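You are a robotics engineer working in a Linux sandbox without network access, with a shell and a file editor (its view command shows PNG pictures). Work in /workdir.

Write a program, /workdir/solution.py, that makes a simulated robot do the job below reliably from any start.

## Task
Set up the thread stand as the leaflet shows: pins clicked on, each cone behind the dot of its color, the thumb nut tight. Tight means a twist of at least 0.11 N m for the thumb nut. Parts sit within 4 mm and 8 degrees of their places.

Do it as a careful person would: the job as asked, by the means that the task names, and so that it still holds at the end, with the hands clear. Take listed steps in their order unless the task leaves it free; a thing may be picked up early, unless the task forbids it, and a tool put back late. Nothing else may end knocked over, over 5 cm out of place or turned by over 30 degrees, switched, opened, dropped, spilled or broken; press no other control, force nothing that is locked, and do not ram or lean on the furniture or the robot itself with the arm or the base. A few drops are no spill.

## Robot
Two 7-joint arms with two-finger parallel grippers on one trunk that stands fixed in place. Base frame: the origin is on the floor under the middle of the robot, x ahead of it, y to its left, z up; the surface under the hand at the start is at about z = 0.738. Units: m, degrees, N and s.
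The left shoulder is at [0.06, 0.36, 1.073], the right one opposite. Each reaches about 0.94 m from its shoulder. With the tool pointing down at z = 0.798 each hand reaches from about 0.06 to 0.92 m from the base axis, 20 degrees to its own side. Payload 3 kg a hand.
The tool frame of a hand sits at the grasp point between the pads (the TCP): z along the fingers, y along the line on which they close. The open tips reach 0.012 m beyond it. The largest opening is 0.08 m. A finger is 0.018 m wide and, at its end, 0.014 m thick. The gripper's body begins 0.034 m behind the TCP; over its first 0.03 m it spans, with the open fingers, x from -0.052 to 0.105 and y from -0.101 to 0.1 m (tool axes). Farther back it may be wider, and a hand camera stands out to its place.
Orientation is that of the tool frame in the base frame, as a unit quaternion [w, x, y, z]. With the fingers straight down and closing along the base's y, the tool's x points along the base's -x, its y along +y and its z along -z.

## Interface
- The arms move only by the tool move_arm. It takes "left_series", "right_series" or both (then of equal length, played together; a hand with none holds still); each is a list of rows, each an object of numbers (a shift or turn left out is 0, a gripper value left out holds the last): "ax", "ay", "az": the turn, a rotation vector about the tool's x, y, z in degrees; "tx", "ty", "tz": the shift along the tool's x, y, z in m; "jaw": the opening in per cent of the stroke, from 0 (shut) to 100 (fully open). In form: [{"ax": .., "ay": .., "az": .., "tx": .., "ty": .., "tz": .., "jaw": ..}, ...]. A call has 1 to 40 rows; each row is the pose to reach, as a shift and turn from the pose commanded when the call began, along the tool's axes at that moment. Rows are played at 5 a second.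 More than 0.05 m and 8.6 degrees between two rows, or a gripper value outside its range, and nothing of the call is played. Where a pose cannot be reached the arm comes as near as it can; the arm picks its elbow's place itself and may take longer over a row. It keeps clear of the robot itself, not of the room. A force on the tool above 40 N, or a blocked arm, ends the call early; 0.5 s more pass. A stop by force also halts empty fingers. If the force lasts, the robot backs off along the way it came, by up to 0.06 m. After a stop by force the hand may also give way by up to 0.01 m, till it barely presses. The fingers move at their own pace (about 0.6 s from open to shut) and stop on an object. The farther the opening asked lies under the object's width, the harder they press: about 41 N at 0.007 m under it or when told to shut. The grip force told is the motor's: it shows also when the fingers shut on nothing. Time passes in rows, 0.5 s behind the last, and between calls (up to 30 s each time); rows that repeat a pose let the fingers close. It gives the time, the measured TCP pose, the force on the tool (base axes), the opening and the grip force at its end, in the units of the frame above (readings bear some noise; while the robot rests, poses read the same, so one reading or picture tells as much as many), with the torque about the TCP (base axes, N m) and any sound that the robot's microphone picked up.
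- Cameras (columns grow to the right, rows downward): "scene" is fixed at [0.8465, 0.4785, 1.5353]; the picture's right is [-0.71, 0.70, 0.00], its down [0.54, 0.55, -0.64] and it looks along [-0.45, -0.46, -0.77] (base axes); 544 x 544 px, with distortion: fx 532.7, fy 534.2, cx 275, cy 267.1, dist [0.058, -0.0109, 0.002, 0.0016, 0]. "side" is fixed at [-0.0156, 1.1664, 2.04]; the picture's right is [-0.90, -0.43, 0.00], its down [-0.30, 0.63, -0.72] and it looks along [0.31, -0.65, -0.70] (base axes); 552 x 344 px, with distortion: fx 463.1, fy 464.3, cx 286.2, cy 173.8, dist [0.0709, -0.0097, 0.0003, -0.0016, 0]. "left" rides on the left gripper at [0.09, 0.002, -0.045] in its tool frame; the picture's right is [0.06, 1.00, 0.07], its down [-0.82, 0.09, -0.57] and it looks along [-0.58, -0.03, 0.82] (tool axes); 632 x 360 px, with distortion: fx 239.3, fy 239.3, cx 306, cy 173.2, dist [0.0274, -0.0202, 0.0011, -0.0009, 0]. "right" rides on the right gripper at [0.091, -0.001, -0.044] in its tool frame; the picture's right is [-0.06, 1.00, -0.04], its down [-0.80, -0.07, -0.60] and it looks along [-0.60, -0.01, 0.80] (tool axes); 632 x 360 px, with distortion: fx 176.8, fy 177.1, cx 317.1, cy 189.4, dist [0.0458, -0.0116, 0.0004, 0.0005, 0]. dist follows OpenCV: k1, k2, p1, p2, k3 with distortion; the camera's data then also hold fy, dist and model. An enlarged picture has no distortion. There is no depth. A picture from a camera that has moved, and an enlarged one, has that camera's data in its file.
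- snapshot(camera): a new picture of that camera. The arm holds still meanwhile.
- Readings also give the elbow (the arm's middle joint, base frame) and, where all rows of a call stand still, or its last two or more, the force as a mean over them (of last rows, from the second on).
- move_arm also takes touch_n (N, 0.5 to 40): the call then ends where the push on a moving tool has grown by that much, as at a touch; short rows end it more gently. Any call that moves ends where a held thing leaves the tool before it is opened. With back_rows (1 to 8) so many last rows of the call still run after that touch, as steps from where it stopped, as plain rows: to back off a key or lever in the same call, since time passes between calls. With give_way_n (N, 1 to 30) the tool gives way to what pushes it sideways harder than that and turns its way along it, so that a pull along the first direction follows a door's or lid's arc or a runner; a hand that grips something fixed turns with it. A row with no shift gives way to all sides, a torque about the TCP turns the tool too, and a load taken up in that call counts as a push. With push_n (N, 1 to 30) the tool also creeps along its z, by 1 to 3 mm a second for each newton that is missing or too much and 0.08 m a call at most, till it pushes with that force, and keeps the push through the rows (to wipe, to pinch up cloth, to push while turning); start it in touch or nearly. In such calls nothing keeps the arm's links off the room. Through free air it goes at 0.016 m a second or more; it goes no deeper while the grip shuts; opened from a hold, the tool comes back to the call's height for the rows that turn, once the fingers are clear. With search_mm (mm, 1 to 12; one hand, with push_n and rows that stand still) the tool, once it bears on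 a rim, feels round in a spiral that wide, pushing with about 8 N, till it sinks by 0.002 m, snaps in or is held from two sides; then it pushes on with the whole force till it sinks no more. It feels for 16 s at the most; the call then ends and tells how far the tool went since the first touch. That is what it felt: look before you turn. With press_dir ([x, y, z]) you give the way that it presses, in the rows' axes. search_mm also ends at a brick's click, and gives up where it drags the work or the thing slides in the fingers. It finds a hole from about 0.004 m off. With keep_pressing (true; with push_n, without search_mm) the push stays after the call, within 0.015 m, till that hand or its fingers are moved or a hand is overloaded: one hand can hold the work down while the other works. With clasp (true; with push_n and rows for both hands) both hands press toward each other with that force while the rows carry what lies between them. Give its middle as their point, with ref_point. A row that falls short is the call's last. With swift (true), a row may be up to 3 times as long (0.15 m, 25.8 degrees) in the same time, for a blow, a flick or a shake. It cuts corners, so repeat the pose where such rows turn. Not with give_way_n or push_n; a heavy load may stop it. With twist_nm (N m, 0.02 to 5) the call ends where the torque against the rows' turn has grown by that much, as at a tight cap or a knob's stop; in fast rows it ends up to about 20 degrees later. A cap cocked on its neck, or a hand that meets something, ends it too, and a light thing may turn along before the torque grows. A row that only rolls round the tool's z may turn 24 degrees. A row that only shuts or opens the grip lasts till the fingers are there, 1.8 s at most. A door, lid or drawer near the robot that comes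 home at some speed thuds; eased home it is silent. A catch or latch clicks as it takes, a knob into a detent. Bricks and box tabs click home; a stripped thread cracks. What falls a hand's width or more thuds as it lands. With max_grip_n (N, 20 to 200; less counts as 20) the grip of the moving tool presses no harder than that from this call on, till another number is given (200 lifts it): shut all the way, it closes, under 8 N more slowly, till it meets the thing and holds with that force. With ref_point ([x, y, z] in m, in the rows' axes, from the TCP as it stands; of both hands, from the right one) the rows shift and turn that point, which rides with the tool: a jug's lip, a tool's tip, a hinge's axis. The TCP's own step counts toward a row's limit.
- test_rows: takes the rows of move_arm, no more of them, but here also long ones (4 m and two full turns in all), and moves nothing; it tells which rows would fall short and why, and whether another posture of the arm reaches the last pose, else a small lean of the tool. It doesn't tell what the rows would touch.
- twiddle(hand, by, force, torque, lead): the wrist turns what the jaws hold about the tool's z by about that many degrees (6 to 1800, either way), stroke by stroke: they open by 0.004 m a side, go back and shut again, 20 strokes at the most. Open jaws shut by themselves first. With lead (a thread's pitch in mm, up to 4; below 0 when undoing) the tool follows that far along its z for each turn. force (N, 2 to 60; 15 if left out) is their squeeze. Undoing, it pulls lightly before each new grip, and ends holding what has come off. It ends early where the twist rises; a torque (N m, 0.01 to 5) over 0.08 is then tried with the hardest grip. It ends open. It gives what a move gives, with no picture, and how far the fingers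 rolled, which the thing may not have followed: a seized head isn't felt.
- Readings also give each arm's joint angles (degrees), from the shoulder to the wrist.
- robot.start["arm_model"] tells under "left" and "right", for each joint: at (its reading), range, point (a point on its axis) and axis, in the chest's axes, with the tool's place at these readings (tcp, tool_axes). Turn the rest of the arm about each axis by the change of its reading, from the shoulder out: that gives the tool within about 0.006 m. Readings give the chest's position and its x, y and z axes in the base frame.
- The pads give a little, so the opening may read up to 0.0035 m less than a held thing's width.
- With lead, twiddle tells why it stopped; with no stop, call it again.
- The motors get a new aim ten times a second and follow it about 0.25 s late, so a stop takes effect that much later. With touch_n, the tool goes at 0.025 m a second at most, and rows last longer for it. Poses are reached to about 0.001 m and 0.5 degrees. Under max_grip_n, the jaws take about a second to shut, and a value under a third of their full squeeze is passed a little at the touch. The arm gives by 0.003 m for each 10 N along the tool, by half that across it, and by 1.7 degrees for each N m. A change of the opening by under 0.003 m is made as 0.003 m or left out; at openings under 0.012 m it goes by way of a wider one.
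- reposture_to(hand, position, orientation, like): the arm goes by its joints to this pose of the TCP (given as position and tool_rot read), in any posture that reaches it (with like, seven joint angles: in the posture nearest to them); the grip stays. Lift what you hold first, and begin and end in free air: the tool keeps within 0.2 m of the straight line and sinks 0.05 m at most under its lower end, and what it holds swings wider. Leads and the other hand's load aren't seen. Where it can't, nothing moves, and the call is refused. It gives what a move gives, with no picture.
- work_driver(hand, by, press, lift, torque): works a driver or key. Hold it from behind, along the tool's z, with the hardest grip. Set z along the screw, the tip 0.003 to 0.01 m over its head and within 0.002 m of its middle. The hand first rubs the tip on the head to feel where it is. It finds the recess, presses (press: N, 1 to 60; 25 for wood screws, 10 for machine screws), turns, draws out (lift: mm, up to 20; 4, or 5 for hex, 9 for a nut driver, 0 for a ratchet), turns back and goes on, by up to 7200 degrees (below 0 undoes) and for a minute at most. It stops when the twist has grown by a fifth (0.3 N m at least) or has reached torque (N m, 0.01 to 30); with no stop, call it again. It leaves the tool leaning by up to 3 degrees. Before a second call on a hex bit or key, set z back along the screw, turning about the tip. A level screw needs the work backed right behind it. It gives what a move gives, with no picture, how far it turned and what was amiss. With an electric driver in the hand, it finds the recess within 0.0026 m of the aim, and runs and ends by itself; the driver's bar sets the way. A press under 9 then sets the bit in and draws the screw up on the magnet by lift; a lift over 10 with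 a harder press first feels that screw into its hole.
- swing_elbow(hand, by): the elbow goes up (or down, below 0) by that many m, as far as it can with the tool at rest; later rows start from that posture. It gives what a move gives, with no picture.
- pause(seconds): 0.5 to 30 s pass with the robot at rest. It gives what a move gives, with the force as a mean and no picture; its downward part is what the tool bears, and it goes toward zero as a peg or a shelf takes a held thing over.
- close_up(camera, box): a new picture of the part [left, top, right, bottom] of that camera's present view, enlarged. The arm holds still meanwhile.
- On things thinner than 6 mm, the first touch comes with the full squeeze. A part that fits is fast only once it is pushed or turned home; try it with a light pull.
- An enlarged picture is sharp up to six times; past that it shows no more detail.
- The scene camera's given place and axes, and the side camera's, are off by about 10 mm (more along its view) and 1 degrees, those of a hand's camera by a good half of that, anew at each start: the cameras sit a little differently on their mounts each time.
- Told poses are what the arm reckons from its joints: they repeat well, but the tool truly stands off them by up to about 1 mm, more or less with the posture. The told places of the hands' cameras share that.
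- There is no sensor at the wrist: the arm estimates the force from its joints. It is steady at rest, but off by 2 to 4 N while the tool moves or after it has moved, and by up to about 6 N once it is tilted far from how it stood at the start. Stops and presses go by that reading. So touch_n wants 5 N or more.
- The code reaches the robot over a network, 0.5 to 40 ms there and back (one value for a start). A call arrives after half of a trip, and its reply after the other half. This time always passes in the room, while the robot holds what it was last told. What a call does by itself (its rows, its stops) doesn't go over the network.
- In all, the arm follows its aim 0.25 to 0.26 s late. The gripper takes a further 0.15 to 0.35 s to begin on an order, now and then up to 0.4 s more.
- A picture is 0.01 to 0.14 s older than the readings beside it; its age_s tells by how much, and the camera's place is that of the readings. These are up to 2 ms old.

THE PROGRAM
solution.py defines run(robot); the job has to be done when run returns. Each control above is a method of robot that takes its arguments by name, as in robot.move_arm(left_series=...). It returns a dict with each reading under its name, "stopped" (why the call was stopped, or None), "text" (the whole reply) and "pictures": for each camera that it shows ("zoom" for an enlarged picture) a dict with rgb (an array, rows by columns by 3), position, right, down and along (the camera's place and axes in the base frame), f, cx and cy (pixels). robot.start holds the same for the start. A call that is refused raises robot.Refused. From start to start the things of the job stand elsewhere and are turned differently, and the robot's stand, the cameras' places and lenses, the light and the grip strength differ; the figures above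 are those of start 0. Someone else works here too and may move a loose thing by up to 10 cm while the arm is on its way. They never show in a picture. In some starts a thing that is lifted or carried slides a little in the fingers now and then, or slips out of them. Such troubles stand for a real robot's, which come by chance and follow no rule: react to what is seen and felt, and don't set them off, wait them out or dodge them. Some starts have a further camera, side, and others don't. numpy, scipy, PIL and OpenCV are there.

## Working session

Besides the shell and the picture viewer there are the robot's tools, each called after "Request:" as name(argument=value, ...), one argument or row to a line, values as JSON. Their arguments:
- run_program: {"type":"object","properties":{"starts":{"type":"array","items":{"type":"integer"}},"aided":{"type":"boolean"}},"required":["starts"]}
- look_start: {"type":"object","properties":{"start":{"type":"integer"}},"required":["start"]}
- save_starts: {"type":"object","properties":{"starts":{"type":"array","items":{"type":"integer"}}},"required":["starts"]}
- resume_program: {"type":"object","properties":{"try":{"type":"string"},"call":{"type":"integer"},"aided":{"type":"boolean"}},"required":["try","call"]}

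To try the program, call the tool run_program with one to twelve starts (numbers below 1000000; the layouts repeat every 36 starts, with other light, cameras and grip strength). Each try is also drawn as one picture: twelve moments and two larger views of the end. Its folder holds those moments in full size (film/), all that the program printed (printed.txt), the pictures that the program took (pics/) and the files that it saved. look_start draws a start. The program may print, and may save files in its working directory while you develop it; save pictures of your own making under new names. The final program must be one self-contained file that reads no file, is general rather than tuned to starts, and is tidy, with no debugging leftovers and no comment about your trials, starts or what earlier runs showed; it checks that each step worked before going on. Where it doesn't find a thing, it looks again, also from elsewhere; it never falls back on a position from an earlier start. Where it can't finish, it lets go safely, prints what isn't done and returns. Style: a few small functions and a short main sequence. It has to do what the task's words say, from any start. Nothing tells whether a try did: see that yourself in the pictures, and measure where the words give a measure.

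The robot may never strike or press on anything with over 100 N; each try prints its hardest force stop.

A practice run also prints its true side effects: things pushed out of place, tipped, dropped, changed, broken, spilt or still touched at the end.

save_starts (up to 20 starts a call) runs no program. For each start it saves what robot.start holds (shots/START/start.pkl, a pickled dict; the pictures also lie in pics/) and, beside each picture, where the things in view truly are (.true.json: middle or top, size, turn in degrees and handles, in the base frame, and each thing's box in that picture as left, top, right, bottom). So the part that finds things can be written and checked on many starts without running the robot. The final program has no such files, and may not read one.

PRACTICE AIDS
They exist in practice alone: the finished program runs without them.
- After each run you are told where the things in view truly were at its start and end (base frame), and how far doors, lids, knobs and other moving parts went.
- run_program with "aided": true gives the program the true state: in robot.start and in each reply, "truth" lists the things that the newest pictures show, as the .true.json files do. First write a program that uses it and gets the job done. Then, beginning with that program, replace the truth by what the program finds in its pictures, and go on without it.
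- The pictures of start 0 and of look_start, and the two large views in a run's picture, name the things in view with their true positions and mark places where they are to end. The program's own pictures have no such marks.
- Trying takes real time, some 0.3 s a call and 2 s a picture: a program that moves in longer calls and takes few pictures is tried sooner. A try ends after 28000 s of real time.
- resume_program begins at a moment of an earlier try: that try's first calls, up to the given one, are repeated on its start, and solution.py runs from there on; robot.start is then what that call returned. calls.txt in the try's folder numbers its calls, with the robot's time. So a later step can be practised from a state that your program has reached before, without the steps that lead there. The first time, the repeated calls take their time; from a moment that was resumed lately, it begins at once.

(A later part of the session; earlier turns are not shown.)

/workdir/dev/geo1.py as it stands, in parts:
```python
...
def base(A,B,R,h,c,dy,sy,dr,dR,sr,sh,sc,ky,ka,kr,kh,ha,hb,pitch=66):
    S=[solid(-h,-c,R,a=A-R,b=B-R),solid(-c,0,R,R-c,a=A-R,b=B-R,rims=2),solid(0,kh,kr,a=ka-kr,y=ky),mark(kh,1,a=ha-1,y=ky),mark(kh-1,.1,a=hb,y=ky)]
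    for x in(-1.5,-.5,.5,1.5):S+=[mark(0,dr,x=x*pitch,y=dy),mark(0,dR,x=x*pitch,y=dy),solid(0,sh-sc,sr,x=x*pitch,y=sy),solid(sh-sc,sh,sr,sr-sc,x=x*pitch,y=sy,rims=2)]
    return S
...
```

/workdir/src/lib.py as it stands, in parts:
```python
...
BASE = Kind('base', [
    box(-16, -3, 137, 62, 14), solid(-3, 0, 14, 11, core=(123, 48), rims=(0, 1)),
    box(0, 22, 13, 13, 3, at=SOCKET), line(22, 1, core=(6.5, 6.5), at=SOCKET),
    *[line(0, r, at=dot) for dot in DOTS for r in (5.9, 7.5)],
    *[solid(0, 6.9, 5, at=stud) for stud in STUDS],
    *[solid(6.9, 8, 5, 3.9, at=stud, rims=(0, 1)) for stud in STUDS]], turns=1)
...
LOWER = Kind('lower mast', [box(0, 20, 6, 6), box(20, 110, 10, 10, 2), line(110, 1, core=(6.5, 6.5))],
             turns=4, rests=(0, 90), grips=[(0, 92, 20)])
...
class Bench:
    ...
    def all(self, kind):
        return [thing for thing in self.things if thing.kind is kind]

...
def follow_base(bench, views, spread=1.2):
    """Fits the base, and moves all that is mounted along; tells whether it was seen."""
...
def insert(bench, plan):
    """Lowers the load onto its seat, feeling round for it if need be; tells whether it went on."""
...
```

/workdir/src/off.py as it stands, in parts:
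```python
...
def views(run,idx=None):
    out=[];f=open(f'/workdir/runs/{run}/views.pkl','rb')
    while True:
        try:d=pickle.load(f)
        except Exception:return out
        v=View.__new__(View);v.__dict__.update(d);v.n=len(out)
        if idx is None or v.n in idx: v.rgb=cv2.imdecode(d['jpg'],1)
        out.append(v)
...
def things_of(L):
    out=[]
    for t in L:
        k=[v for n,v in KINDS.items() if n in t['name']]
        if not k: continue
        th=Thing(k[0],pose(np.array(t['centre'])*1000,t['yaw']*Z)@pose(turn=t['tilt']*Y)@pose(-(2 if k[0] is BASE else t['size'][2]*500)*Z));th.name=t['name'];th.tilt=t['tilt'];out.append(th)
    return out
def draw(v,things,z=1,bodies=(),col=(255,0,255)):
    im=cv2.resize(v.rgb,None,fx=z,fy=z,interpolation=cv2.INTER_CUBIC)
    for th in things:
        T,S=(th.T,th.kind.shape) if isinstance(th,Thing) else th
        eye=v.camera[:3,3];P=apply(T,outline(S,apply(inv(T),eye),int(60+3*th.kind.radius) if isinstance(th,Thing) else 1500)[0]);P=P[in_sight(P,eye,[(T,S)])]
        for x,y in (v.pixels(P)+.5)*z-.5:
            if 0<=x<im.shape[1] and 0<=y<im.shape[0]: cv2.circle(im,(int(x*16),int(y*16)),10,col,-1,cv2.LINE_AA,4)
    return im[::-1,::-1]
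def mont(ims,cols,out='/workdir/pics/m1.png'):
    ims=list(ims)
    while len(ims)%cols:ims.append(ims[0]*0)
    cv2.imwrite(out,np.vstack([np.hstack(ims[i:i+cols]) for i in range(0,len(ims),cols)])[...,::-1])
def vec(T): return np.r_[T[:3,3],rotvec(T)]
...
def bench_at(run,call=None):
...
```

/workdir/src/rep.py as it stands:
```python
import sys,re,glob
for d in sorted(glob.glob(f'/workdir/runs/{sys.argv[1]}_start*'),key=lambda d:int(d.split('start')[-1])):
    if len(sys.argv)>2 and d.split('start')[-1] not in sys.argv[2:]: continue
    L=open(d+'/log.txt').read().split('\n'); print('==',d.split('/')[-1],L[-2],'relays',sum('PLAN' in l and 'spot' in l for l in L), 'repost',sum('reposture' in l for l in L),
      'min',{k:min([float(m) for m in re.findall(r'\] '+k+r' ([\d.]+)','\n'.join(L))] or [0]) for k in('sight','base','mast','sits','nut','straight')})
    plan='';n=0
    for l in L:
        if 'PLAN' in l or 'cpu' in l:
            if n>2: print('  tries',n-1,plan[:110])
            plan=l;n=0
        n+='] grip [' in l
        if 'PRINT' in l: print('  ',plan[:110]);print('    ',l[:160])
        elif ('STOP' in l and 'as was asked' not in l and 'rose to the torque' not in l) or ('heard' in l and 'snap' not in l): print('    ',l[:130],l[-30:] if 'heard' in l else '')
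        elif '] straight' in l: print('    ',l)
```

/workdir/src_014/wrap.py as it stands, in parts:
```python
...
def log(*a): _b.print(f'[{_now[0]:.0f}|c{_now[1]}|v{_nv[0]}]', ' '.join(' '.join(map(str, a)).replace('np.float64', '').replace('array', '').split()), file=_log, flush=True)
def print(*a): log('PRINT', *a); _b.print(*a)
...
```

Request:
run_program(
  starts=[2,9,11,12,23,5,6,7],
  aided=true,
)

```text
start 2: the program ran to its end; ended at 1165 s after 662 calls; force stops 0; side effects: none; picture: runs/016_start2/film.png
truly, at the start (base frame, m): thread stand base middle [0.691, 0.023, 0.776], turned -134.0 degrees; cone holder middle [0.422, -0.183, 0.775], turned 60.0 degrees; red thread cone middle [0.877, 0.234, 0.795], turned -69.0 degrees; cone holder middle [0.599, -0.342, 0.775], turned -32.0 degrees; blue thread cone middle [0.842, 0.315, 0.795], turned 55.0 degrees; cone holder middle [0.533, -0.294, 0.775], turned -84.0 degrees; yellow thread cone middle [0.884, 0.164, 0.795], turned 66.0 degrees; cone holder middle [0.46, -0.134, 0.775], turned 61.0 degrees; black thread cone middle [0.792, 0.189, 0.795], turned 11.0 degrees; lower mast middle [0.6, -0.293, 0.812], turned -136.0 degrees; upper mast middle [0.649, -0.23, 0.82], turned 52.0 degrees; thread guide bar middle [0.773, -0.036, 0.767], turned 42.0 degrees; spool pin middle [0.659, 0.182, 0.765], turned 173.0 degrees; spool pin middle [0.593, 0.106, 0.796], turned 91.0 degrees; spool pin middle [0.576, 0.042, 0.796], turned -102.0 degrees; spool pin middle [0.493, -0.033, 0.765], turned 152.0 degrees
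truly, at the end (base frame, m): thread stand base middle [0.691, 0.023, 0.776], turned -134.0 degrees; cone holder middle [0.746, 0.107, 0.806], turned -38.0 degrees; red thread cone middle [0.745, 0.106, 0.83], turned -9.0 degrees; cone holder middle [0.701, 0.059, 0.806], turned -167.0 degrees; blue thread cone middle [0.7, 0.059, 0.83], turned -126.0 degrees; cone holder middle [0.656, 0.011, 0.806], turned 51.0 degrees; yellow thread cone middle [0.656, 0.011, 0.83], turned -19.0 degrees; cone holder middle [0.609, -0.037, 0.806], turned -59.0 degrees; black thread cone middle [0.609, -0.036, 0.83], turned 42.0 degrees; lower mast middle [0.723, -0.008, 0.831], turned -47.0 degrees; upper mast middle [0.723, -0.008, 0.929], turned 136.0 degrees; thread guide bar middle [0.723, -0.008, 0.976], turned -136.0 degrees; spool pin middle [0.747, 0.106, 0.814], turned 151.0 degrees; spool pin middle [0.656, 0.011, 0.814], turned 174.0 degrees; spool pin middle [0.61, -0.036, 0.814], turned -6.0 degrees; spool pin middle [0.701, 0.059, 0.814], turned -59.0 degrees
the thumb nut has been moved; looking again

start 9: the program ran to its end; ended at 1208 s after 881 calls; force stops 0; side effects: thread knob is still touched; picture: runs/016_start9/film.png
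truly, at the start (base frame, m): thread stand base middle [0.481, 0.533, 0.759], turned -89.0 degrees; cone holder middle [0.368, 0.186, 0.755], turned 149.0 degrees; red thread cone middle [0.433, 0.764, 0.777], turned 48.0 degrees; cone holder middle [0.447, 0.331, 0.758], turned 97.0 degrees; blue thread cone middle [0.561, 0.748, 0.777], turned 35.0 degrees; cone holder middle [0.405, 0.297, 0.758], turned 39.0 degrees; yellow thread cone middle [0.509, 0.861, 0.777], turned -175.0 degrees; cone holder middle [0.64, 0.199, 0.756], turned -16.0 degrees; black thread cone middle [0.368, 0.839, 0.777], turned 77.0 degrees; lower mast middle [0.615, 0.335, 0.795], turned -88.0 degrees; upper mast middle [0.618, 0.256, 0.803], turned -79.0 degrees; thread guide bar middle [0.624, 0.528, 0.752], turned -77.0 degrees; spool pin middle [0.363, 0.676, 0.748], turned 4.0 degrees; spool pin middle [0.362, 0.602, 0.748], turned 137.0 degrees; spool pin middle [0.356, 0.495, 0.748], turned -48.0 degrees; spool pin middle [0.36, 0.425, 0.779], turned -95.0 degrees
truly, at the end (base frame, m): thread stand base middle [0.482, 0.533, 0.759], turned -89.0 degrees; cone holder middle [0.465, 0.433, 0.789], turned -129.0 degrees; red thread cone middle [0.463, 0.63, 0.812], turned 33.0 degrees; cone holder middle [0.463, 0.631, 0.789], turned 123.0 degrees; blue thread cone middle [0.463, 0.564, 0.813], turned 140.0 degrees; cone holder middle [0.463, 0.565, 0.789], turned 50.0 degrees; yellow thread cone middle [0.464, 0.499, 0.812], turned -85.0 degrees; cone holder middle [0.464, 0.499, 0.789], turned -44.0 degrees; black thread cone middle [0.465, 0.431, 0.812], turned 47.0 degrees; lower mast middle [0.526, 0.533, 0.814], turned 86.0 degrees; upper mast middle [0.526, 0.533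, 1.013], turned 126.0 degrees; thread guide bar middle [0.528, 0.534, 1.06], turned -144.0 degrees; spool pin middle [0.464, 0.499, 0.797], turned 0.0 degrees; spool pin middle [0.465, 0.433, 0.797], turned -15.0 degrees; spool pin middle [0.464, 0.565, 0.797], turned 16.0 degrees; spool pin middle [0.463, 0.631, 0.797], turned -82.0 degrees
row 1 steps farther than a row can; nothing moved; looking again
the stand has been moved; looking again
try + 25, seat.mast or seat.under)
  File "solution.py", line 953, in approach
    first = arm.look(thing.corners)
                     ^^^^^^^^^^^^^
  File "solution.py", line 166, in corners
    return apply(self.T, self.kind.corners)
  File "solution.py", line 47, in apply
    return points @ T[:3, :3].T + T[:3, 3]
                    ~^^^^^^^^
TypeError: 'NoneType' object is not subscriptable

start 11: the program ran to its end; ended at 1689 s after 916 calls; force stops 0; side effects: none; picture: runs/016_start11/film.png
truly, at the start (base frame, m): thread stand base middle [0.576, -0.025, 0.774], turned 92.0 degrees; cone holder middle [0.451, -0.204, 0.773], turned -172.0 degrees; red thread cone middle [0.587, 0.27, 0.792], turned -145.0 degrees; cone holder middle [0.427, -0.26, 0.773], turned -65.0 degrees; blue thread cone middle [0.529, 0.378, 0.792], turned -2.0 degrees; cone holder middle [0.588, -0.261, 0.773], turned 8.0 degrees; yellow thread cone middle [0.656, 0.282, 0.792], turned -99.0 degrees; cone holder middle [0.501, -0.198, 0.773], turned -28.0 degrees; black thread cone middle [0.614, 0.355, 0.792], turned -13.0 degrees; lower mast middle [0.692, -0.246, 0.81], turned -174.0 degrees; upper mast middle [0.697, -0.166, 0.818], turned 86.0 degrees; thread guide bar middle [0.722, 0.042, 0.767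], turned 81.0 degrees; spool pin middle [0.463, 0.223, 0.763], turned 133.0 degrees; spool pin middle [0.475, 0.142, 0.763], turned -30.0 degrees; spool pin middle [0.458, 0.066, 0.763], turned -12.0 degrees; spool pin middle [0.446, -0.097, 0.763], turned 4.0 degrees
truly, at the end (base frame, m): thread stand base middle [0.576, -0.025, 0.774], turned 92.0 degrees; cone holder middle [0.598, -0.124, 0.804], turned -171.0 degrees; red thread cone middle [0.597, -0.124, 0.827], turned -159.0 degrees; cone holder middle [0.59, 0.075, 0.804], turned -140.0 degrees; blue thread cone middle [0.595, -0.057, 0.827], turned -91.0 degrees; cone holder middle [0.596, -0.057, 0.804], turned 68.0 degrees; yellow thread cone middle [0.592, 0.009, 0.827], turned -99.0 degrees; cone holder middle [0.592, 0.009, 0.804], turned 122.0 degrees; black thread cone middle [0.59, 0.074, 0.827], turned -12.0 degrees; lower mast middle [0.532, -0.027, 0.829], turned -85.0 degrees; upper mast middle [0.533, -0.027, 0.927], turned -177.0 degrees; thread guide bar middle [0.532, -0.026, 0.974], turned 90.0 degrees; spool pin middle [0.59, 0.075, 0.812], turned 76.0 degrees; spool pin middle [0.596, -0.057, 0.812], turned 53.0 degrees; spool pin middle [0.598, -0.123, 0.812], turned -151.0 degrees; spool pin middle [0.593, 0.009, 0.812], turned 32.0 degrees
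the pin does not go on; looking again
the thumb nut does not get tight; looking again
Not done: the thumb nut is not tight

start 12: the program ran to its end; ended at 1191 s after 719 calls; force stops 0; side effects: none; picture: runs/016_start12/film.png
truly, at the start (base frame, m): thread stand base middle [0.723, -0.045, 0.777], turned -103.0 degrees; cone holder middle [0.64, -0.23, 0.776], turned 29.0 degrees; red thread cone middle [0.661, 0.186, 0.795], turned 97.0 degrees; cone holder middle [0.538, -0.197, 0.776], turned 7.0 degrees; blue thread cone middle [0.795, 0.137, 0.795], turned 84.0 degrees; cone holder middle [0.599, -0.335, 0.776], turned -16.0 degrees; yellow thread cone middle [0.676, 0.252, 0.795], turned 16.0 degrees; cone holder middle [0.809, -0.399, 0.776], turned 167.0 degrees; black thread cone middle [0.74, 0.229, 0.795], turned 35.0 degrees; lower mast middle [0.82, -0.276, 0.813], turned 6.0 degrees; upper mast middle [0.814, -0.356, 0.82], turned 86.0 degrees; thread guide bar middle [0.832, -0.033, 0.768], turned 67.0 degrees; spool pin middle [0.611, 0.11, 0.766], turned -47.0 degrees; spool pin middle [0.609, 0.014, 0.766], turned -87.0 degrees; spool pin middle [0.59, -0.082, 0.766], turned 126.0 degrees; spool pin middle [0.594, -0.184, 0.766], turned -155.0 degrees
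truly, at the end (base frame, m): thread stand base middle [0.722, -0.045, 0.777], turned -103.0 degrees; cone holder middle [0.683, -0.137, 0.807], turned -121.0 degrees; red thread cone middle [0.725, 0.057, 0.83], turned -173.0 degrees; cone holder middle [0.711, -0.008, 0.807], turned -128.0 degrees; blue thread cone middle [0.712, -0.008, 0.83], turned 9.0 degrees; cone holder middle [0.697, -0.073, 0.807], turned -136.0 degrees; yellow thread cone middle [0.697, -0.073, 0.83], turned -74.0 degrees; cone holder middle [0.726, 0.056, 0.807], turned 128.0 degrees; black thread cone middle [0.683, -0.136, 0.83], turned -10.0 degrees; lower mast middle [0.765, -0.055, 0.832], turned -102.0 degrees; upper mast middle [0.764, -0.055, 0.929], turned 78.0 degrees; thread guide bar middle [0.764, -0.054, 0.977], turned 76.0 degrees; spool pin middle [0.697, -0.073, 0.815], turned 167.0 degrees; spool pin middle [0.726, 0.056, 0.815], turned 77.0 degrees; spool pin middle [0.683, -0.137, 0.815], turned -87.0 degrees; spool pin middle [0.712, -0.009, 0.815], turned -178.0 degrees
the guide bar has been moved; looking again

start 23: the program ran to its end; ended at 934 s after 645 calls; force stops 0; side effects: none; picture: runs/016_start23/film.png
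truly, at the start (base frame, m): thread stand base middle [0.68, -0.07, 0.773], turned -136.0 degrees; cone holder middle [0.43, -0.319, 0.772], turned -61.0 degrees; red thread cone middle [0.795, 0.083, 0.791], turned -144.0 degrees; cone holder middle [0.383, -0.145, 0.772], turned -125.0 degrees; blue thread cone middle [0.858, -0.039, 0.791], turned 133.0 degrees; cone holder middle [0.418, -0.047, 0.772], turned -170.0 degrees; yellow thread cone middle [0.916, 0.064, 0.791], turned -8.0 degrees; cone holder middle [0.329, -0.157, 0.772], turned -55.0 degrees; black thread cone middle [0.87, 0.162, 0.791], turned -50.0 degrees; lower mast middle [0.55, -0.31, 0.809], turned -47.0 degrees; upper mast middle [0.483, -0.354, 0.816], turned 33.0 degrees; thread guide bar middle [0.736, -0.194, 0.766], turned -147.0 degrees; spool pin middle [0.73, 0.115, 0.762], turned -42.0 degrees; spool pin middle [0.641, 0.064, 0.762], turned -167.0 degrees; spool pin middle [0.564, 0.027, 0.793], turned 164.0 degrees; spool pin middle [0.498, -0.046, 0.762], turned -165.0 degrees
truly, at the end (base frame, m): thread stand base middle [0.68, -0.07, 0.773], turned -136.0 degrees; cone holder middle [0.596, -0.126, 0.803], turned 99.0 degrees; red thread cone middle [0.737, 0.011, 0.826], turned 65.0 degrees; cone holder middle [0.738, 0.012, 0.803], turned -145.0 degrees; blue thread cone middle [0.691, -0.033, 0.827], turned -168.0 degrees; cone holder middle [0.691, -0.034, 0.803], turned -18.0 degrees; yellow thread cone middle [0.916, 0.064, 0.791], turned -8.0 degrees; cone holder middle [0.644, -0.079, 0.803], turned -55.0 degrees; black thread cone middle [0.595, -0.127, 0.826], turned -49.0 degrees; lower mast middle [0.55, -0.31, 0.809], turned -47.0 degrees; upper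 mast middle [0.483, -0.354, 0.816], turned 33.0 degrees; thread guide bar middle [0.736, -0.194, 0.766], turned -147.0 degrees; spool pin middle [0.739, 0.012, 0.811], turned 91.0 degrees; spool pin middle [0.644, -0.08, 0.811], turned 120.0 degrees; spool pin middle [0.691, -0.034, 0.811], turned 152.0 degrees; spool pin middle [0.596, -0.126, 0.811], turned -121.0 degrees
a cone cannot be found or reached; looking again
a cone cannot be found or reached; looking again
a cone cannot be found or reached; looking again
a cone cannot be found or reached; looking again
t(robot))
         ~~~~^^^^^^^^^^^^^^^
  File "solution.py", line 1194, in run
    mount(bench, kind)
    ~~~~~^^^^^^^^^^^^^
  File "solution.py", line 1149, in mount
    log(halt())
        ~~~~^^
  File "solution.py", line 1234, in halt
    if _halts[0] > HALTS: raise SystemError('too many troubles')
                          ^^^^^^^^^^^^^^^^^^^^^^^^^^^^^^^^^^^^^^
SystemError: too many troubles

start 5: the program ran to its end; ended at 1048 s after 611 calls; force stops 0; side effects: none; picture: runs/016_start5/film.png
truly, at the start (base frame, m): thread stand base middle [0.702, 0.133, 0.76], turned -136.0 degrees; cone holder middle [0.553, -0.164, 0.759], turned 117.0 degrees; red thread cone middle [0.8, 0.417, 0.778], turned -67.0 degrees; cone holder middle [0.47, -0.143, 0.759], turned 68.0 degrees; blue thread cone middle [0.872, 0.273, 0.778], turned -156.0 degrees; cone holder middle [0.594, -0.054, 0.759], turned -63.0 degrees; yellow thread cone middle [0.87, 0.368, 0.778], turned -118.0 degrees; cone holder middle [0.369, -0.034, 0.759], turned 67.0 degrees; black thread cone middle [0.8, 0.326, 0.778], turned 48.0 degrees; lower mast middle [0.653, -0.129, 0.796], turned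 135.0 degrees; upper mast middle [0.604, -0.191, 0.803], turned 150.0 degrees; thread guide bar middle [0.794, 0.04, 0.753], turned -128.0 degrees; spool pin middle [0.708, 0.303, 0.749], turned -3.0 degrees; spool pin middle [0.639, 0.222, 0.749], turned -51.0 degrees; spool pin middle [0.578, 0.14, 0.749], turned -116.0 degrees; spool pin middle [0.533, 0.103, 0.78], turned -26.0 degrees
truly, at the end (base frame, m): thread stand base middle [0.702, 0.133, 0.76], turned -136.0 degrees; cone holder middle [0.76, 0.215, 0.79], turned 136.0 degrees; red thread cone middle [0.759, 0.215, 0.813], turned -97.0 degrees; cone holder middle [0.666, 0.123, 0.79], turned 97.0 degrees; blue thread cone middle [0.713, 0.169, 0.813], turned -126.0 degrees; cone holder middle [0.714, 0.169, 0.79], turned -3.0 degrees; yellow thread cone middle [0.666, 0.122, 0.813], turned 136.0 degrees; cone holder middle [0.618, 0.077, 0.79], turned -96.0 degrees; black thread cone middle [0.617, 0.077, 0.813], turned 123.0 degrees; lower mast middle [0.733, 0.101, 0.815], turned -136.0 degrees; upper mast middle [0.732, 0.101, 0.912], turned 133.0 degrees; thread guide bar middle [0.732, 0.101, 0.96], turned -137.0 degrees; spool pin middle [0.76, 0.215, 0.798], turned 106.0 degrees; spool pin middle [0.666, 0.123, 0.798], turned 104.0 degrees; spool pin middle [0.713, 0.169, 0.798], turned 108.0 degrees; spool pin middle [0.619, 0.077, 0.798], turned -8.0 degrees

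start 6: the program ran to its end; ended at 1051 s after 557 calls; force stops 0; side effects: none; picture: runs/016_start6/film.png
truly, at the start (base frame, m): thread stand base middle [0.681, 0.013, 0.774], turned -133.0 degrees; cone holder middle [0.48, -0.275, 0.77], turned -55.0 degrees; red thread cone middle [0.918, 0.232, 0.792], turned -103.0 degrees; cone holder middle [0.349, -0.118, 0.773], turned 89.0 degrees; blue thread cone middle [0.915, 0.15, 0.792], turned 164.0 degrees; cone holder middle [0.435, -0.078, 0.773], turned -82.0 degrees; yellow thread cone middle [0.814, 0.197, 0.792], turned 16.0 degrees; cone holder middle [0.526, -0.141, 0.773], turned -11.0 degrees; black thread cone middle [0.81, 0.318, 0.792], turned 31.0 degrees; lower mast middle [0.586, -0.29, 0.81], turned -141.0 degrees; upper mast middle [0.638, -0.23, 0.817], turned 58.0 degrees; thread guide bar middle [0.792, -0.039, 0.767], turned -138.0 degrees; spool pin middle [0.702, 0.226, 0.763], turned -147.0 degrees; spool pin middle [0.615, 0.112, 0.794], turned 148.0 degrees; spool pin middle [0.551, 0.067, 0.794], turned -57.0 degrees; spool pin middle [0.521, 0.009, 0.794], turned 15.0 degrees
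truly, at the end (base frame, m): thread stand base middle [0.681, 0.013, 0.774], turned -133.0 degrees; cone holder middle [0.735, 0.097, 0.804], turned 78.0 degrees; red thread cone middle [0.736, 0.096, 0.827], turned -146.0 degrees; cone holder middle [0.689, 0.049, 0.804], turned -63.0 degrees; blue thread cone middle [0.689, 0.05, 0.827], turned 75.0 degrees; cone holder middle [0.644, 0.001, 0.804], turned 169.0 degrees; yellow thread cone middle [0.645, 0.001, 0.827], turned 46.0 degrees; cone holder middle [0.6, -0.048, 0.804], turned 4.0 degrees; black thread cone middle [0.599, -0.048, 0.827], turned 29.0 degrees; lower mast middle [0.712, -0.017, 0.829], turned -43.0 degrees; upper mast middle [0.712, -0.017, 0.926], turned 138.0 degrees; thread guide bar middle [0.712, -0.017, 0.974], turned -134.0 degrees; spool pin middle [0.735, 0.098, 0.812], turned 93.0 degrees; spool pin middle [0.645, 0.001, 0.812], turned -75.0 degrees; spool pin middle [0.6, -0.047, 0.812], turned 121.0 degrees; spool pin middle [0.69, 0.049, 0.812], turned -178.0 degrees

start 7: the program ran to its end; ended at 1089 s after 767 calls; force stops 0; side effects: thread lower is still touched; picture: runs/016_start7/film.png
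truly, at the start (base frame, m): thread stand base middle [0.669, 0.035, 0.765], turned -130.0 degrees; cone holder middle [0.367, -0.113, 0.764], turned -91.0 degrees; red thread cone middle [0.858, 0.173, 0.783], turned 154.0 degrees; cone holder middle [0.398, -0.184, 0.764], turned 1.0 degrees; blue thread cone middle [0.74, 0.317, 0.783], turned -70.0 degrees; cone holder middle [0.542, -0.145, 0.764], turned 178.0 degrees; yellow thread cone middle [0.823, 0.257, 0.783], turned 10.0 degrees; cone holder middle [0.48, -0.234, 0.764], turned -159.0 degrees; black thread cone middle [0.766, 0.213, 0.783], turned 83.0 degrees; lower mast middle [0.644, -0.217, 0.801], turned -114.0 degrees; upper mast middle [0.599, -0.283, 0.809], turned 46.0 degrees; thread guide bar middle [0.751, -0.06, 0.756], turned 30.0 degrees; spool pin middle [0.626, 0.175, 0.754], turned 75.0 degrees; spool pin middle [0.596, 0.116, 0.754], turned -62.0 degrees; spool pin middle [0.559, 0.07, 0.754], turned -4.0 degrees; spool pin middle [0.447, -0.057, 0.754], turned 159.0 degrees
truly, at the end (base frame, m): thread stand base middle [0.668, 0.03, 0.765], turned -130.0 degrees; cone holder middle [0.718, 0.117, 0.795], turned 149.0 degrees; red thread cone middle [0.717, 0.116, 0.818], turned 20.0 degrees; cone holder middle [0.675, 0.066, 0.795], turned 45.0 degrees; blue thread cone middle [0.675, 0.066, 0.818], turned 178.0 degrees; cone holder middle [0.633, 0.016, 0.795], turned 77.0 degrees; yellow thread cone middle [0.633, 0.017, 0.818], turned -43.0 degrees; cone holder middle [0.59, -0.034, 0.795], turned 17.0 degrees; black thread cone middle [0.59, -0.034, 0.818], turned 67.0 degrees; lower mast middle [0.703, 0.002, 0.852], turned -130.0 degrees; upper mast middle [0.598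, -0.289, 0.809], turned 58.0 degrees; thread guide bar middle [0.75, -0.062, 0.75], turned 25.0 degrees; spool pin middle [0.675, 0.066, 0.803], turned 111.0 degrees; spool pin middle [0.718, 0.117, 0.803], turned 97.0 degrees; spool pin middle [0.633, 0.016, 0.803], turned -45.0 degrees; spool pin middle [0.591, -0.035, 0.803], turned -80.0 degrees
something is in the way over the pin; looking again
the cone has been moved; looking again
the lower mast does not go on; looking again
the lower mast does not go on; looking again
t(robot))
         ~~~~^^^^^^^^^^^^^^^
  File "solution.py", line 1194, in run
    mount(bench, kind)
    ~~~~~^^^^^^^^^^^^^
  File "solution.py", line 1149, in mount
    log(halt())
        ~~~~^^
  File "solution.py", line 1234, in halt
    if _halts[0] > HALTS: raise SystemError('too many troubles')
                          ^^^^^^^^^^^^^^^^^^^^^^^^^^^^^^^^^^^^^^
SystemError: too many troubles
```

```bash
cd /workdir/src; python rep.py 016 | cut -c1-190
```

```text
== 016_start2 [1165|c662|v231] cpu 95 relays 1 repost 0 min {'sight': 0.04, 'base': 0.51, 'mast': 0.56, 'sits': 0.7, 'nut': 0.65, 'straight': 0.79}
   [784|c530|v182] PLAN thumb nut [ 566. -228. 763.] right lean -0 grip [ 0. 0. 15.] open 38 cost 4 -> [ 0 44 208
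     [792|c536|v184] PRINT the thumb nut has been moved; looking again
     [1158|c657|v231] straight 0.79 [ 0.1 -0. -2.6]
== 016_start5 [1048|c611|v210] cpu 106 relays 3 repost 0 min {'sight': 0.54, 'base': 0.41, 'mast': 0.63, 'sits': 0.68, 'nut': 0.67, 'straight': 0.69}
     [1042|c607|v210] straight 0.69 [-0.1 0.1 -1.7]
== 016_start6 [1051|c557|v191] cpu 119 relays 0 repost 0 min {'sight': 0.62, 'base': 0.47, 'mast': 0.62, 'sits': 0.61, 'nut': 0.72, 'straight': 0.65}
  tries 3 [642|c421|v150] PLAN lower mast [ 586. -291. 810.] right lean -0 grip [-0. 0. 92.] open 31 cost 3 -> [ 0 44 2]
     [1044|c552|v191] straight 0.65 [ 0. 0.1 -1.7]
== 016_start7 [1089|c767|v283] cpu 140 relays 3 repost 0 min {'sight': 0.17, 'base': 0.29, 'mast': 0, 'sits': 0.74, 'nut': 0, 'straight': 0}
     [241|c176|v77] move_arm STOP stopped in row 5 (left hand): the held thing left the tool; the commanded pose is now the measured on 
   [217|c162|v73] PLAN pin [447. -57. 755.] left lean 97 grip [-7.2 -0. 61.1] open 19 cost 14 -> ('spot', ([458.,
     [241|c176|v77] PRINT something is in the way over the pin; looking again
   [694|c477|v172] PLAN cone [741. 316. 782.] left lean -0 grip [ 0. 0. 60.] open 49 cost 3 -> [-33 -18 17]
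     [702|c483|v174] PRINT the cone has been moved; looking again
   [922|c636|v234] PLAN lower mast [ 643. -217. 801.] right lean -0 grip [-0. 0. 92.] open 31 cost 3 -> [ 0 44 2]
     [970|c673|v244] PRINT the lower mast does not go on; looking again
  tries 5 [922|c636|v234] PLAN lower mast [ 643. -217. 801.] right lean -0 grip [-0. 0. 92.] open 31 cost 3 -> [ 0 44 2]
   [1040|c739|v276] PLAN lower mast [ 398. -360. 1257.] right lean -4 grip [ 0.3 0.2 91.2] open 29 cost 2 -> [ 0 
     [1089|c767|v283] PRINT the lower mast does not go on; looking again
   [1040|c739|v276] PLAN lower mast [ 398. -360. 1257.] right lean -4 grip [ 0.3 0.2 91.2] open 29 cost 2 -> [ 0 
     [1089|c767|v283] PRINT t(robot)) ~~~~^^^^^^^^^^^^^^^ File "solution.py", line 1194, in run mount(bench, kind) ~~~~~^^^^^^^^^^^^^ File "solution.py", line 1149, 
  tries 4 [1040|c739|v276] PLAN lower mast [ 398. -360. 1257.] right lean -4 grip [ 0.3 0.2 91.2] open 29 cost 2 -> [ 0 
== 016_start9 [1208|c880|v374] cpu 203 relays 3 repost 0 min {'sight': 0.51, 'base': 0.33, 'mast': 0.15, 'sits': 0.5, 'nut': 0.68, 'straight': 0}
  tries 3 [655|c439|v155] PLAN lower mast [617. 335. 794.] left lean -0 grip [ 0. -0. 92.] open 31 cost 3 -> [ 0 44 2]
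   [775|c524|v182] PLAN thumb nut [506. 234. 746.] left lean -0 grip [ 0. 0. 15.] open 38 cost 4 -> [ 0 44 208]
     [856|c551|v191] PRINT row 1 steps farther than a row can; nothing moved; looking again
   [916|c615|v223] PLAN thumb nut [526. 534. 976.] left lean -0 grip [-0. 0. 15.] open 38 cost 5 -> [ 0 44 208]
     [944|c637|v230] PRINT the stand has been moved; looking again
   [1169|c877|v374] PLAN thumb nut [ 448. 874. 1070.] left lean -1 grip [ 0.7 -0.8 14.6] open 36 cost 2 -> [ 0 44
     [1208|c880|v374] PRINT try + 25, seat.mast or seat.under) File "solution.py", line 953, in approach first = arm.look(thing.corners) ^^^^^^^^^^^^^ File "solution
== 016_start11 [1689|c916|v307] cpu 113 relays 6 repost 0 min {'sight': 0.59, 'base': 0.51, 'mast': 0.64, 'sits': 0.59, 'nut': 0.63, 'straight': 0.76}
   [428|c297|v108] PLAN pin [431. 9. 762.] right lean -60 grip [-10. -0. 60.7] open 19 cost 9 -> [-99 -18 0]
     [516|c363|v118] PRINT the pin does not go on; looking again
  tries 5 [428|c297|v108] PLAN pin [431. 9. 762.] right lean -60 grip [-10. -0. 60.7] open 19 cost 9 -> [-99 -18 0]
   [1089|c779|v256] PLAN thumb nut [587. 175. 762.] left lean -0 grip [ 0. -0. 15.] open 38 cost 4 -> [ 0 44 208]
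     [1605|c841|v274] PRINT the thumb nut does not get tight; looking again
     [1683|c912|v307] straight 0.76 [ 0. -0.2 -2. ]
   [1089|c779|v256] PLAN thumb nut [587. 175. 762.] left lean -0 grip [ 0. -0. 15.] open 38 cost 4 -> [ 0 44 208]
     [1689|c916|v307] PRINT Not done: the thumb nut is not tight
== 016_start12 [1191|c719|v250] cpu 114 relays 3 repost 1 min {'sight': 0.35, 'base': 0.43, 'mast': 0.63, 'sits': 0.7, 'nut': 0.78, 'straight': 0.76}
   [811|c555|v189] PLAN guide bar [ 762. -237. 762.] right lean -0 grip [-50. 0.1 13.8] open 27 cost 6 -> [ 0. 44
     [817|c561|v191] PRINT the guide bar has been moved; looking again
  tries 5 [873|c621|v223] PLAN guide bar [ 761. -234. 762.] right lean -0 grip [-68. -0.1 13.5] open 27 cost 7 -> [ 0. 4
     [1186|c715|v250] straight 0.76 [ 0. 0.1 -1.5]
== 016_start23 [934|c645|v253] cpu 172 relays 2 repost 1 min {'sight': 0.58, 'base': 0.49, 'mast': 0, 'sits': 0.62, 'nut': 0, 'straight': 0}
   [690|c436|v150] PLAN cone [857. -39. 790.] right lean -30 grip [ 0. 0. 60.] open 49 cost 6 -> [-33 -18 17]
     [733|c462|v157] PRINT a cone cannot be found or reached; looking again
   [690|c436|v150] PLAN cone [857. -39. 790.] right lean -30 grip [ 0. 0. 60.] open 49 cost 6 -> [-33 -18 17]
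     [792|c521|v189] PRINT a cone cannot be found or reached; looking again
   [690|c436|v150] PLAN cone [857. -39. 790.] right lean -30 grip [ 0. 0. 60.] open 49 cost 6 -> [-33 -18 17]
     [863|c583|v221] PRINT a cone cannot be found or reached; looking again
   [690|c436|v150] PLAN cone [857. -39. 790.] right lean -30 grip [ 0. 0. 60.] open 49 cost 6 -> [-33 -18 17]
     [934|c645|v253] PRINT a cone cannot be found or reached; looking again
   [690|c436|v150] PLAN cone [857. -39. 790.] right lean -30 grip [ 0. 0. 60.] open 49 cost 6 -> [-33 -18 17]
     [934|c645|v253] PRINT t(robot)) ~~~~^^^^^^^^^^^^^^^ File "solution.py", line 1194, in run mount(bench, kind) ~~~~~^^^^^^^^^^^^^ File "solution.py", line 1149, i
```

```bash
cd /workdir/runs; f(){ awk -v a=$2 -v b=$3 -F'[][|]' '{c=substr($3,2)+0} c>=a && c<=b' $1/log.txt | sed 's/the force on the tool changed by as much as was asked.*/touch/' | cut -c1-${4:-170}; }; echo 9; f 016_start9 524 552; echo 11; f 016_start11 779 842 | grep -v "fingers rolled: 720"
```

```text
9
[775|c524|v182] sits 0.63 [-0.2 0.4 1.6] [ 1. 0.3 -0.4]
[775|c524|v182] PLAN thumb nut [506. 234. 746.] left lean -0 grip [ 0. 0. 15.] open 38 cost 4 -> [ 0 44 208]
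[780|c527|v182] joints [ -6. 7. 22. 144. -5. 30. 65.] [-1. 0. 1. 0. -0. -0. 0.]
[782|c530|v184] sight 0.78 [2. 0.6 0.6] [ 0. -0. -0.3] over floor -0.6
[786|c531|v184] lower [ 0. -0.3 0.6] [2.1 0.6 0.5]
[789|c534|v185] grip [((0.72), ([-0.6, -0.2, -0.1]), ([0.1, 1.4, 0. ])), ((0.74), ([-1.3, -0.1, 0.3]), ([0.1, 1.7, 0. ]))] 27.099999999999998
[794|c536|v185] joints [-26. -9. 6. 127. -1. 62. 70.] [-8. 0. 8. -0. 2. 0. -1.]
[800|c544|v189] mast 0.6 [ 0.1 -0.2 -0.5] [-0.3 -0. -0.5]
[800|c545|v190] grip [((0.8), ([-0.2, 0.1, 0. ]), ([ 0. , -0.1, -0. ])), ((0.81), ([-1. , 0.1, 0.5]), ([ 0.2, -0.4, -0. ]))] 27.099999999999998
[803|c546|v190] lower [-0. -0.3 0.5] [-0.2 0.2 0.4]
[805|c547|v190] lower [ 0.9 -0.2 2.9] [0.1 1.8 7.7]
[807|c548|v190] press 5 [526.9 531.6 984.8] [1. 1.9 4.7]
[849|c549|v190] ['fingers rolled: 720.0', 'strokes: 5']
[849|c550|v191] nut 0.68 [ 0.2 -0.6 3.2] [ 1.4 -0.3 -1.7] -109.0
[856|c551|v191] PRINT row 1 steps farther than a row can; nothing moved; looking again
[856|c551|v191] None
11
[1089|c779|v256] sits 0.71 [-0.5 -0.3 1.1] [ 0.2 -0.1 -0.1]
[1089|c779|v256] PLAN thumb nut [587. 175. 762.] left lean -0 grip [ 0. -0. 15.] open 38 cost 4 -> [ 0 44 208]
[1093|c782|v256] joints [ 1. 18. 19. 125. -9. 39. -16.] [-11. 1. 11. -0. -5. 0. 4.]
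[1095|c785|v258] sight 0.76 [ 1.1 -0.2 0. ] [-0. -0. -0.6] over floor -0.8
[1099|c786|v258] lower [ 0. 0.1 -0.8] [ 0.2 -0.2 2.6]
[1102|c789|v259] grip [((0.78), ([-0.5, 0.2, 0.2]), ([ 0.1, 1.5, -0. ])), ((0.81), ([-1.8, 0.2, 0.9]), ([ 0.2, 1.4, -0. ]))] 27.5
[1106|c791|v259] joints [ 10. 11. 32. 102. -5. 68. -44.] [-13. 1. 14. -0. -3. 0. 2.]
[1113|c799|v263] mast 0.68 [-0.2 -0.2 -0.8] [-0. -0.2 -0.3]
[1113|c800|v264] grip [((0.77), ([-0.3, -0. , 0.1]), ([ 0.1, 0.2, -0. ])), ((0.76), ([-1. , 0. , 0.5]), ([ 0.2, 0.1, -0. ]))] 27.5
[1116|c801|v264] lower [ 0.4 -0.1 -0.4] [ 0.6 -0.9 2.6]
[1118|c802|v264] lower [-0.1 0. 1.9] [-0.4 0. 5.8]
[1120|c803|v264] press 5 [532.6 -25.8 998.4] [-0.3 0.1 5.7]
[1171|c805|v265] nut 0.73 [ 0.1 -0.4 3.4] [ 0.3 1.7 -1.1] -44.6
[1225|c808|v266] nut 0.73 [-0.1 -0.7 1.2] [ 0.5 0.5 -1.8] -44.6
[1279|c811|v267] nut 0.78 [ 0.1 -1. -1.3] [-0.3 0.3 -3.6] -44.8
[1311|c813|v267] twiddle STOP the twist at the wrist rose to the torque asked for
[1311|c813|v267] ['fingers rolled: 251.0', 'strokes: 4', 'stopped: the twist at the wrist rose to the torque asked for']
[1319|c814|v267] ['fingers rolled: 90.0', 'strokes: 2']
[1319|c815|v268] nut 0.63 [-0.2 -0.5 -0.5] [-0.2 0.8 -4.6] -206.7
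[1368|c818|v268] twiddle STOP the twist at the wrist rose to the torque asked for
[1368|c818|v268] ['fingers rolled: 275.0', 'strokes: 5', 'stopped: the twist at the wrist rose to the torque asked for']
[1376|c819|v268] ['fingers rolled: 90.0', 'strokes: 2']
[1376|c820|v269] nut 0.71 [-0.2 -0.9 -1.1] [ 1.8 2. -3.3] -68.9
[1407|c822|v269] twiddle STOP the twist at the wrist rose to the torque asked for
[1407|c822|v269] ['fingers rolled: 275.0', 'strokes: 4', 'stopped: the twist at the wrist rose to the torque asked for']
[1423|c823|v269] ['fingers rolled: 90.0', 'strokes: 2']
[1423|c824|v270] nut 0.67 [-0.3 -0.3 -0.9] [ 0.7 0.8 -4.3] -163.5
[1445|c826|v270] twiddle STOP the twist at the wrist rose to the torque asked for
[1445|c826|v270] ['fingers rolled: 68.0', 'strokes: 2', 'stopped: the twist at the wrist rose to the torque asked for']
[1462|c827|v270] ['fingers rolled: 90.0', 'strokes: 3']
[1462|c828|v271] nut 0.73 [-0.5 -0. -0.9] [ 1. 0.5 -4.4] -164.0
[1509|c830|v271] twiddle STOP the twist at the wrist rose to the torque asked for
[1509|c830|v271] ['fingers rolled: 265.0', 'strokes: 5', 'stopped: the twist at the wrist rose to the torque asked for']
[1518|c831|v271] ['fingers rolled: 90.0', 'strokes: 2']
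[1518|c832|v272] nut 0.72 [-0.1 -0.3 -1.1] [-0.1 1.3 -5.6] -51.6
[1548|c834|v272] twiddle STOP the twist at the wrist rose to the torque asked for
[1548|c834|v272] ['fingers rolled: 233.0', 'strokes: 4', 'stopped: the twist at the wrist rose to the torque asked for']
[1557|c835|v272] ['fingers rolled: 90.0', 'strokes: 2']
[1557|c836|v273] nut 0.71 [-0.4 0. -1. ] [-0.1 0.7 -5.4] -183.1
[1591|c838|v273] twiddle STOP the twist at the wrist rose to the torque asked for
[1591|c838|v273] ['fingers rolled: 232.0', 'strokes: 4', 'stopped: the twist at the wrist rose to the torque asked for']
[1600|c839|v273] ['fingers rolled: 90.0', 'strokes: 2']
[1600|c840|v274] nut 0.77 [-0.4 0.4 -0.9] [ 1.1 1.2 -3.8] -183.8
[1605|c841|v274] PRINT the thumb nut does not get tight; looking again
[1605|c841|v274] None
```

```bash
cd /workdir/runs; cat > ../src/lg.sh <<'EOF'
#!/bin/bash
awk -v a=$2 -v b=$3 -F'[][|]' '{c=substr($3,2)+0} c>=a && c<=b' /workdir/runs/$1/log.txt | sed 's/the force on the tool changed by as much as was asked.*/touch/' | grep -v "STOP.*touch$" | cut -c1-${4:-170}
EOF
chmod +x ../src/lg.sh; ../src/lg.sh 016_start7 636 673; grep "\] base" 016_start7/log.txt | cut -c1-70 | tr '\n' ' '
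```

```text
[922|c636|v234] sits 0.9 [-0.4 -1.1 -0.3] [-0. 0. -0.]
[922|c636|v234] PLAN lower mast [ 643. -217. 801.] right lean -0 grip [-0. 0. 92.] open 31 cost 3 -> [ 0 44 2]
[932|c641|v234] joints [ 2. 16. 13. 114. -4. 50. -49.] [-8. 0. 8. -0. -3. 0. 2.]
[934|c644|v236] sight 0.89 [-0.1 1.1 -1.2] [ 0. -0. 0.1] over floor 0.4
[938|c645|v236] lower [ 0.4 0.3 -0.5] [ 1.4 -0.3 1. ]
[941|c648|v237] grip [((0.81), ([-0.1, -0.2, -0.4]), ([ 1.1, 2.1, -0.1])), ((0.82), ([-0.5, -0.2, -0.2]), ([ 1.2, 2.5, -0. ]))] 19.5
[944|c650|v237] joints [ 20. 39. 13. 76. -7. 63. -18.] [-2. 0. 3. -0. -2. 0. 1.]
[946|c653|v239] base 0.54 [671.1 34.5 762. ] [ 0. -0. -130.]
[946|c654|v240] grip [((0.89), ([-0.1, -0. , 0.1]), ([-0.6, 1.2, 0. ])), ((0.9), ([-0.5, -0. , 0.3]), ([-0.6, 1.5, 0. ]))] 19.5
[949|c655|v240] lower [-0.3 -0.2 -0.3] [-1. -1.7 1.1]
[950|c656|v240] lower [ 1. 0.2 19.8] [-0.6 -1.6 1.5]
[951|c658|v241] grip [((0.88), ([-0.1, -0. , 0. ]), ([-0.1, 0.3, 0. ])), ((0.89), ([-0.6, -0. , 0.2]), ([-0.1, 0.7, -0. ]))] 19.5
[953|c659|v241] lower [-0. -0.7 0. ] [ 0.7 -0.4 2.3]
[955|c660|v241] lower [ 0.5 -0.3 19.8] [ 1.1 -1.6 2.7]
[956|c662|v242] grip [((0.89), ([-0.1, 0. , -0. ]), ([-0.1, 0.2, 0. ])), ((0.9), ([-0.5, 0. , 0.1]), ([-0.1, 0.5, -0. ]))] 19.5
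[958|c663|v242] lower [0. 0.3 0.5] [ 1.9 -1.3 1.2]
[959|c664|v242] lower [ 0.3 1. 19.8] [ 1.3 -0.7 0.3]
[961|c666|v243] grip [((0.9), ([-0.1, 0. , -0.1]), ([-0. , 0.4, 0. ])), ((0.91), ([-0.4, -0. , 0. ]), ([-0. , 0.6, -0. ]))] 19.5
[962|c667|v243] lower [ 0.4 -0.1 0.4] [-0.4 -0.6 2.3]
[964|c668|v243] lower [ 0.5 0.1 19.8] [ 0.1 -1.4 2. ]
[965|c670|v244] grip [((0.89), ([-0.1, -0. , -0.1]), ([-0.1, -0.2, -0. ])), ((0.89), ([-0. , -0. , -0.1]), ([-0.1, -0.1, -0. ]))] 19.5
[967|c671|v244] lower [-0.4 -0.2 -0.3] [-0.5 0.8 -0.5]
[968|c672|v244] lower [ 0.4 -0.1 19.8] [-0.1 0.5 0.3]
[970|c673|v244] PRINT the lower mast does not go on; looking again
[970|c673|v244] None
[145|c135|v66] base 0.51 [669.1 35. 763.2] [ -0. -0. -130.2] [202|c152|v71] base 0.62 [669.5 35.1 762.5] [ 0. 0. -130.] [319|c246|v109] base 0.51 [669.2 35.1 763.4] [ -0. -0. -130.1] [369|c265|v114] base 0.62 [668.1 35.8 762.1] [ -0.1 -0. -129.8] [442|c315|v128] base 0.63 [669.7 34.7 762.5] [ -0. -0.1 -129.9] [521|c368|v142] base 0.55 [668.3 35.6 762.3] [ -0. 0. -130.] [556|c393|v149] base 0.66 [668.3 35.3 761.7] [ -0. -0. -130.] [597|c418|v156] base 0.57 [669.3 34.8 762.1] [ 0. 0. -130.] [643|c446|v163] base 0.66 [668.5 35.1 761.6] [ -0. -0. -130.] [684|c471|v170] base 0.57 [669.4 34.8 762. ] [ -0. -0. -130.] [778|c551|v206] base 0.52 [669.3 34.9 763.2] [ -0. -0. -130.1] [817|c566|v211] base 0.58 [669.6 35.1 762. ] [ 0. 0. -130.] [846|c587|v218] base 0.58 [669.4 34.8 762.4] [ -0. -0. -130.] [876|c608|v225] base 0.55 [669.5 35. 762.2] [ 0. 0. -130.] [911|c630|v232] base 0.47 [669.4 34.9 762.2] [ -0. -0. -130.1] [946|c653|v239] base 0.54 [671.1 34.5 762. ] [ 0. -0. -130.] [1040|c739|v276] base 0.29 [670.9 33.1 764. ] [ 0. -0. -129.9] [1065|c747|v278] base 0.51 [670.2 33.6 762.7] [ 0. -0. -130.] 
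```

```bash
cd /workdir/src; cat > /tmp/a.py <<'EOF'
import sys; sys.path.insert(0,'/workdir/src')
from off import *
run='016_start7'; V=views(run,[237,238,239,240,241,244]); b=bench_at(run,636); m,=b.all(LOWER)
print(vec(b.base.T)); follow_base(b,V[237:239]); print(vec(b.base.T)); print([ (t.name,vec(t.T)) for t in things_of(V[240].truth) if t.kind in(BASE,LOWER)],[ (t['name'],t['tilt']) for t in V[240].truth if 'lower' in t['name']])
ims=[]
for k in (238,240):
    v=V[k]; print(v.rgb.shape, vec(v.own_hand[0])); ims.append(draw(v,[b.base],1))
mont(ims,1)
EOF
python /tmp/a.py
```

```text
[ 669.41   34.93  762.2     0.      0.   -130.06]
[ 670.85   34.16  762.05    0.      0.   -129.96]
[('thread stand base', array([ 668.,   30.,  763.,   -0.,   -0., -130.])), ('lower mast', array([ 704.,    5.,  797.,   -0.,   -0., -130.]))] [('lower mast', 0)]
(357, 632, 3) [703.35   6.8  900.77 -75.23 162.03   3.22]
(357, 632, 3) [704.39   5.98 887.34 -74.57 160.62   2.83]
```

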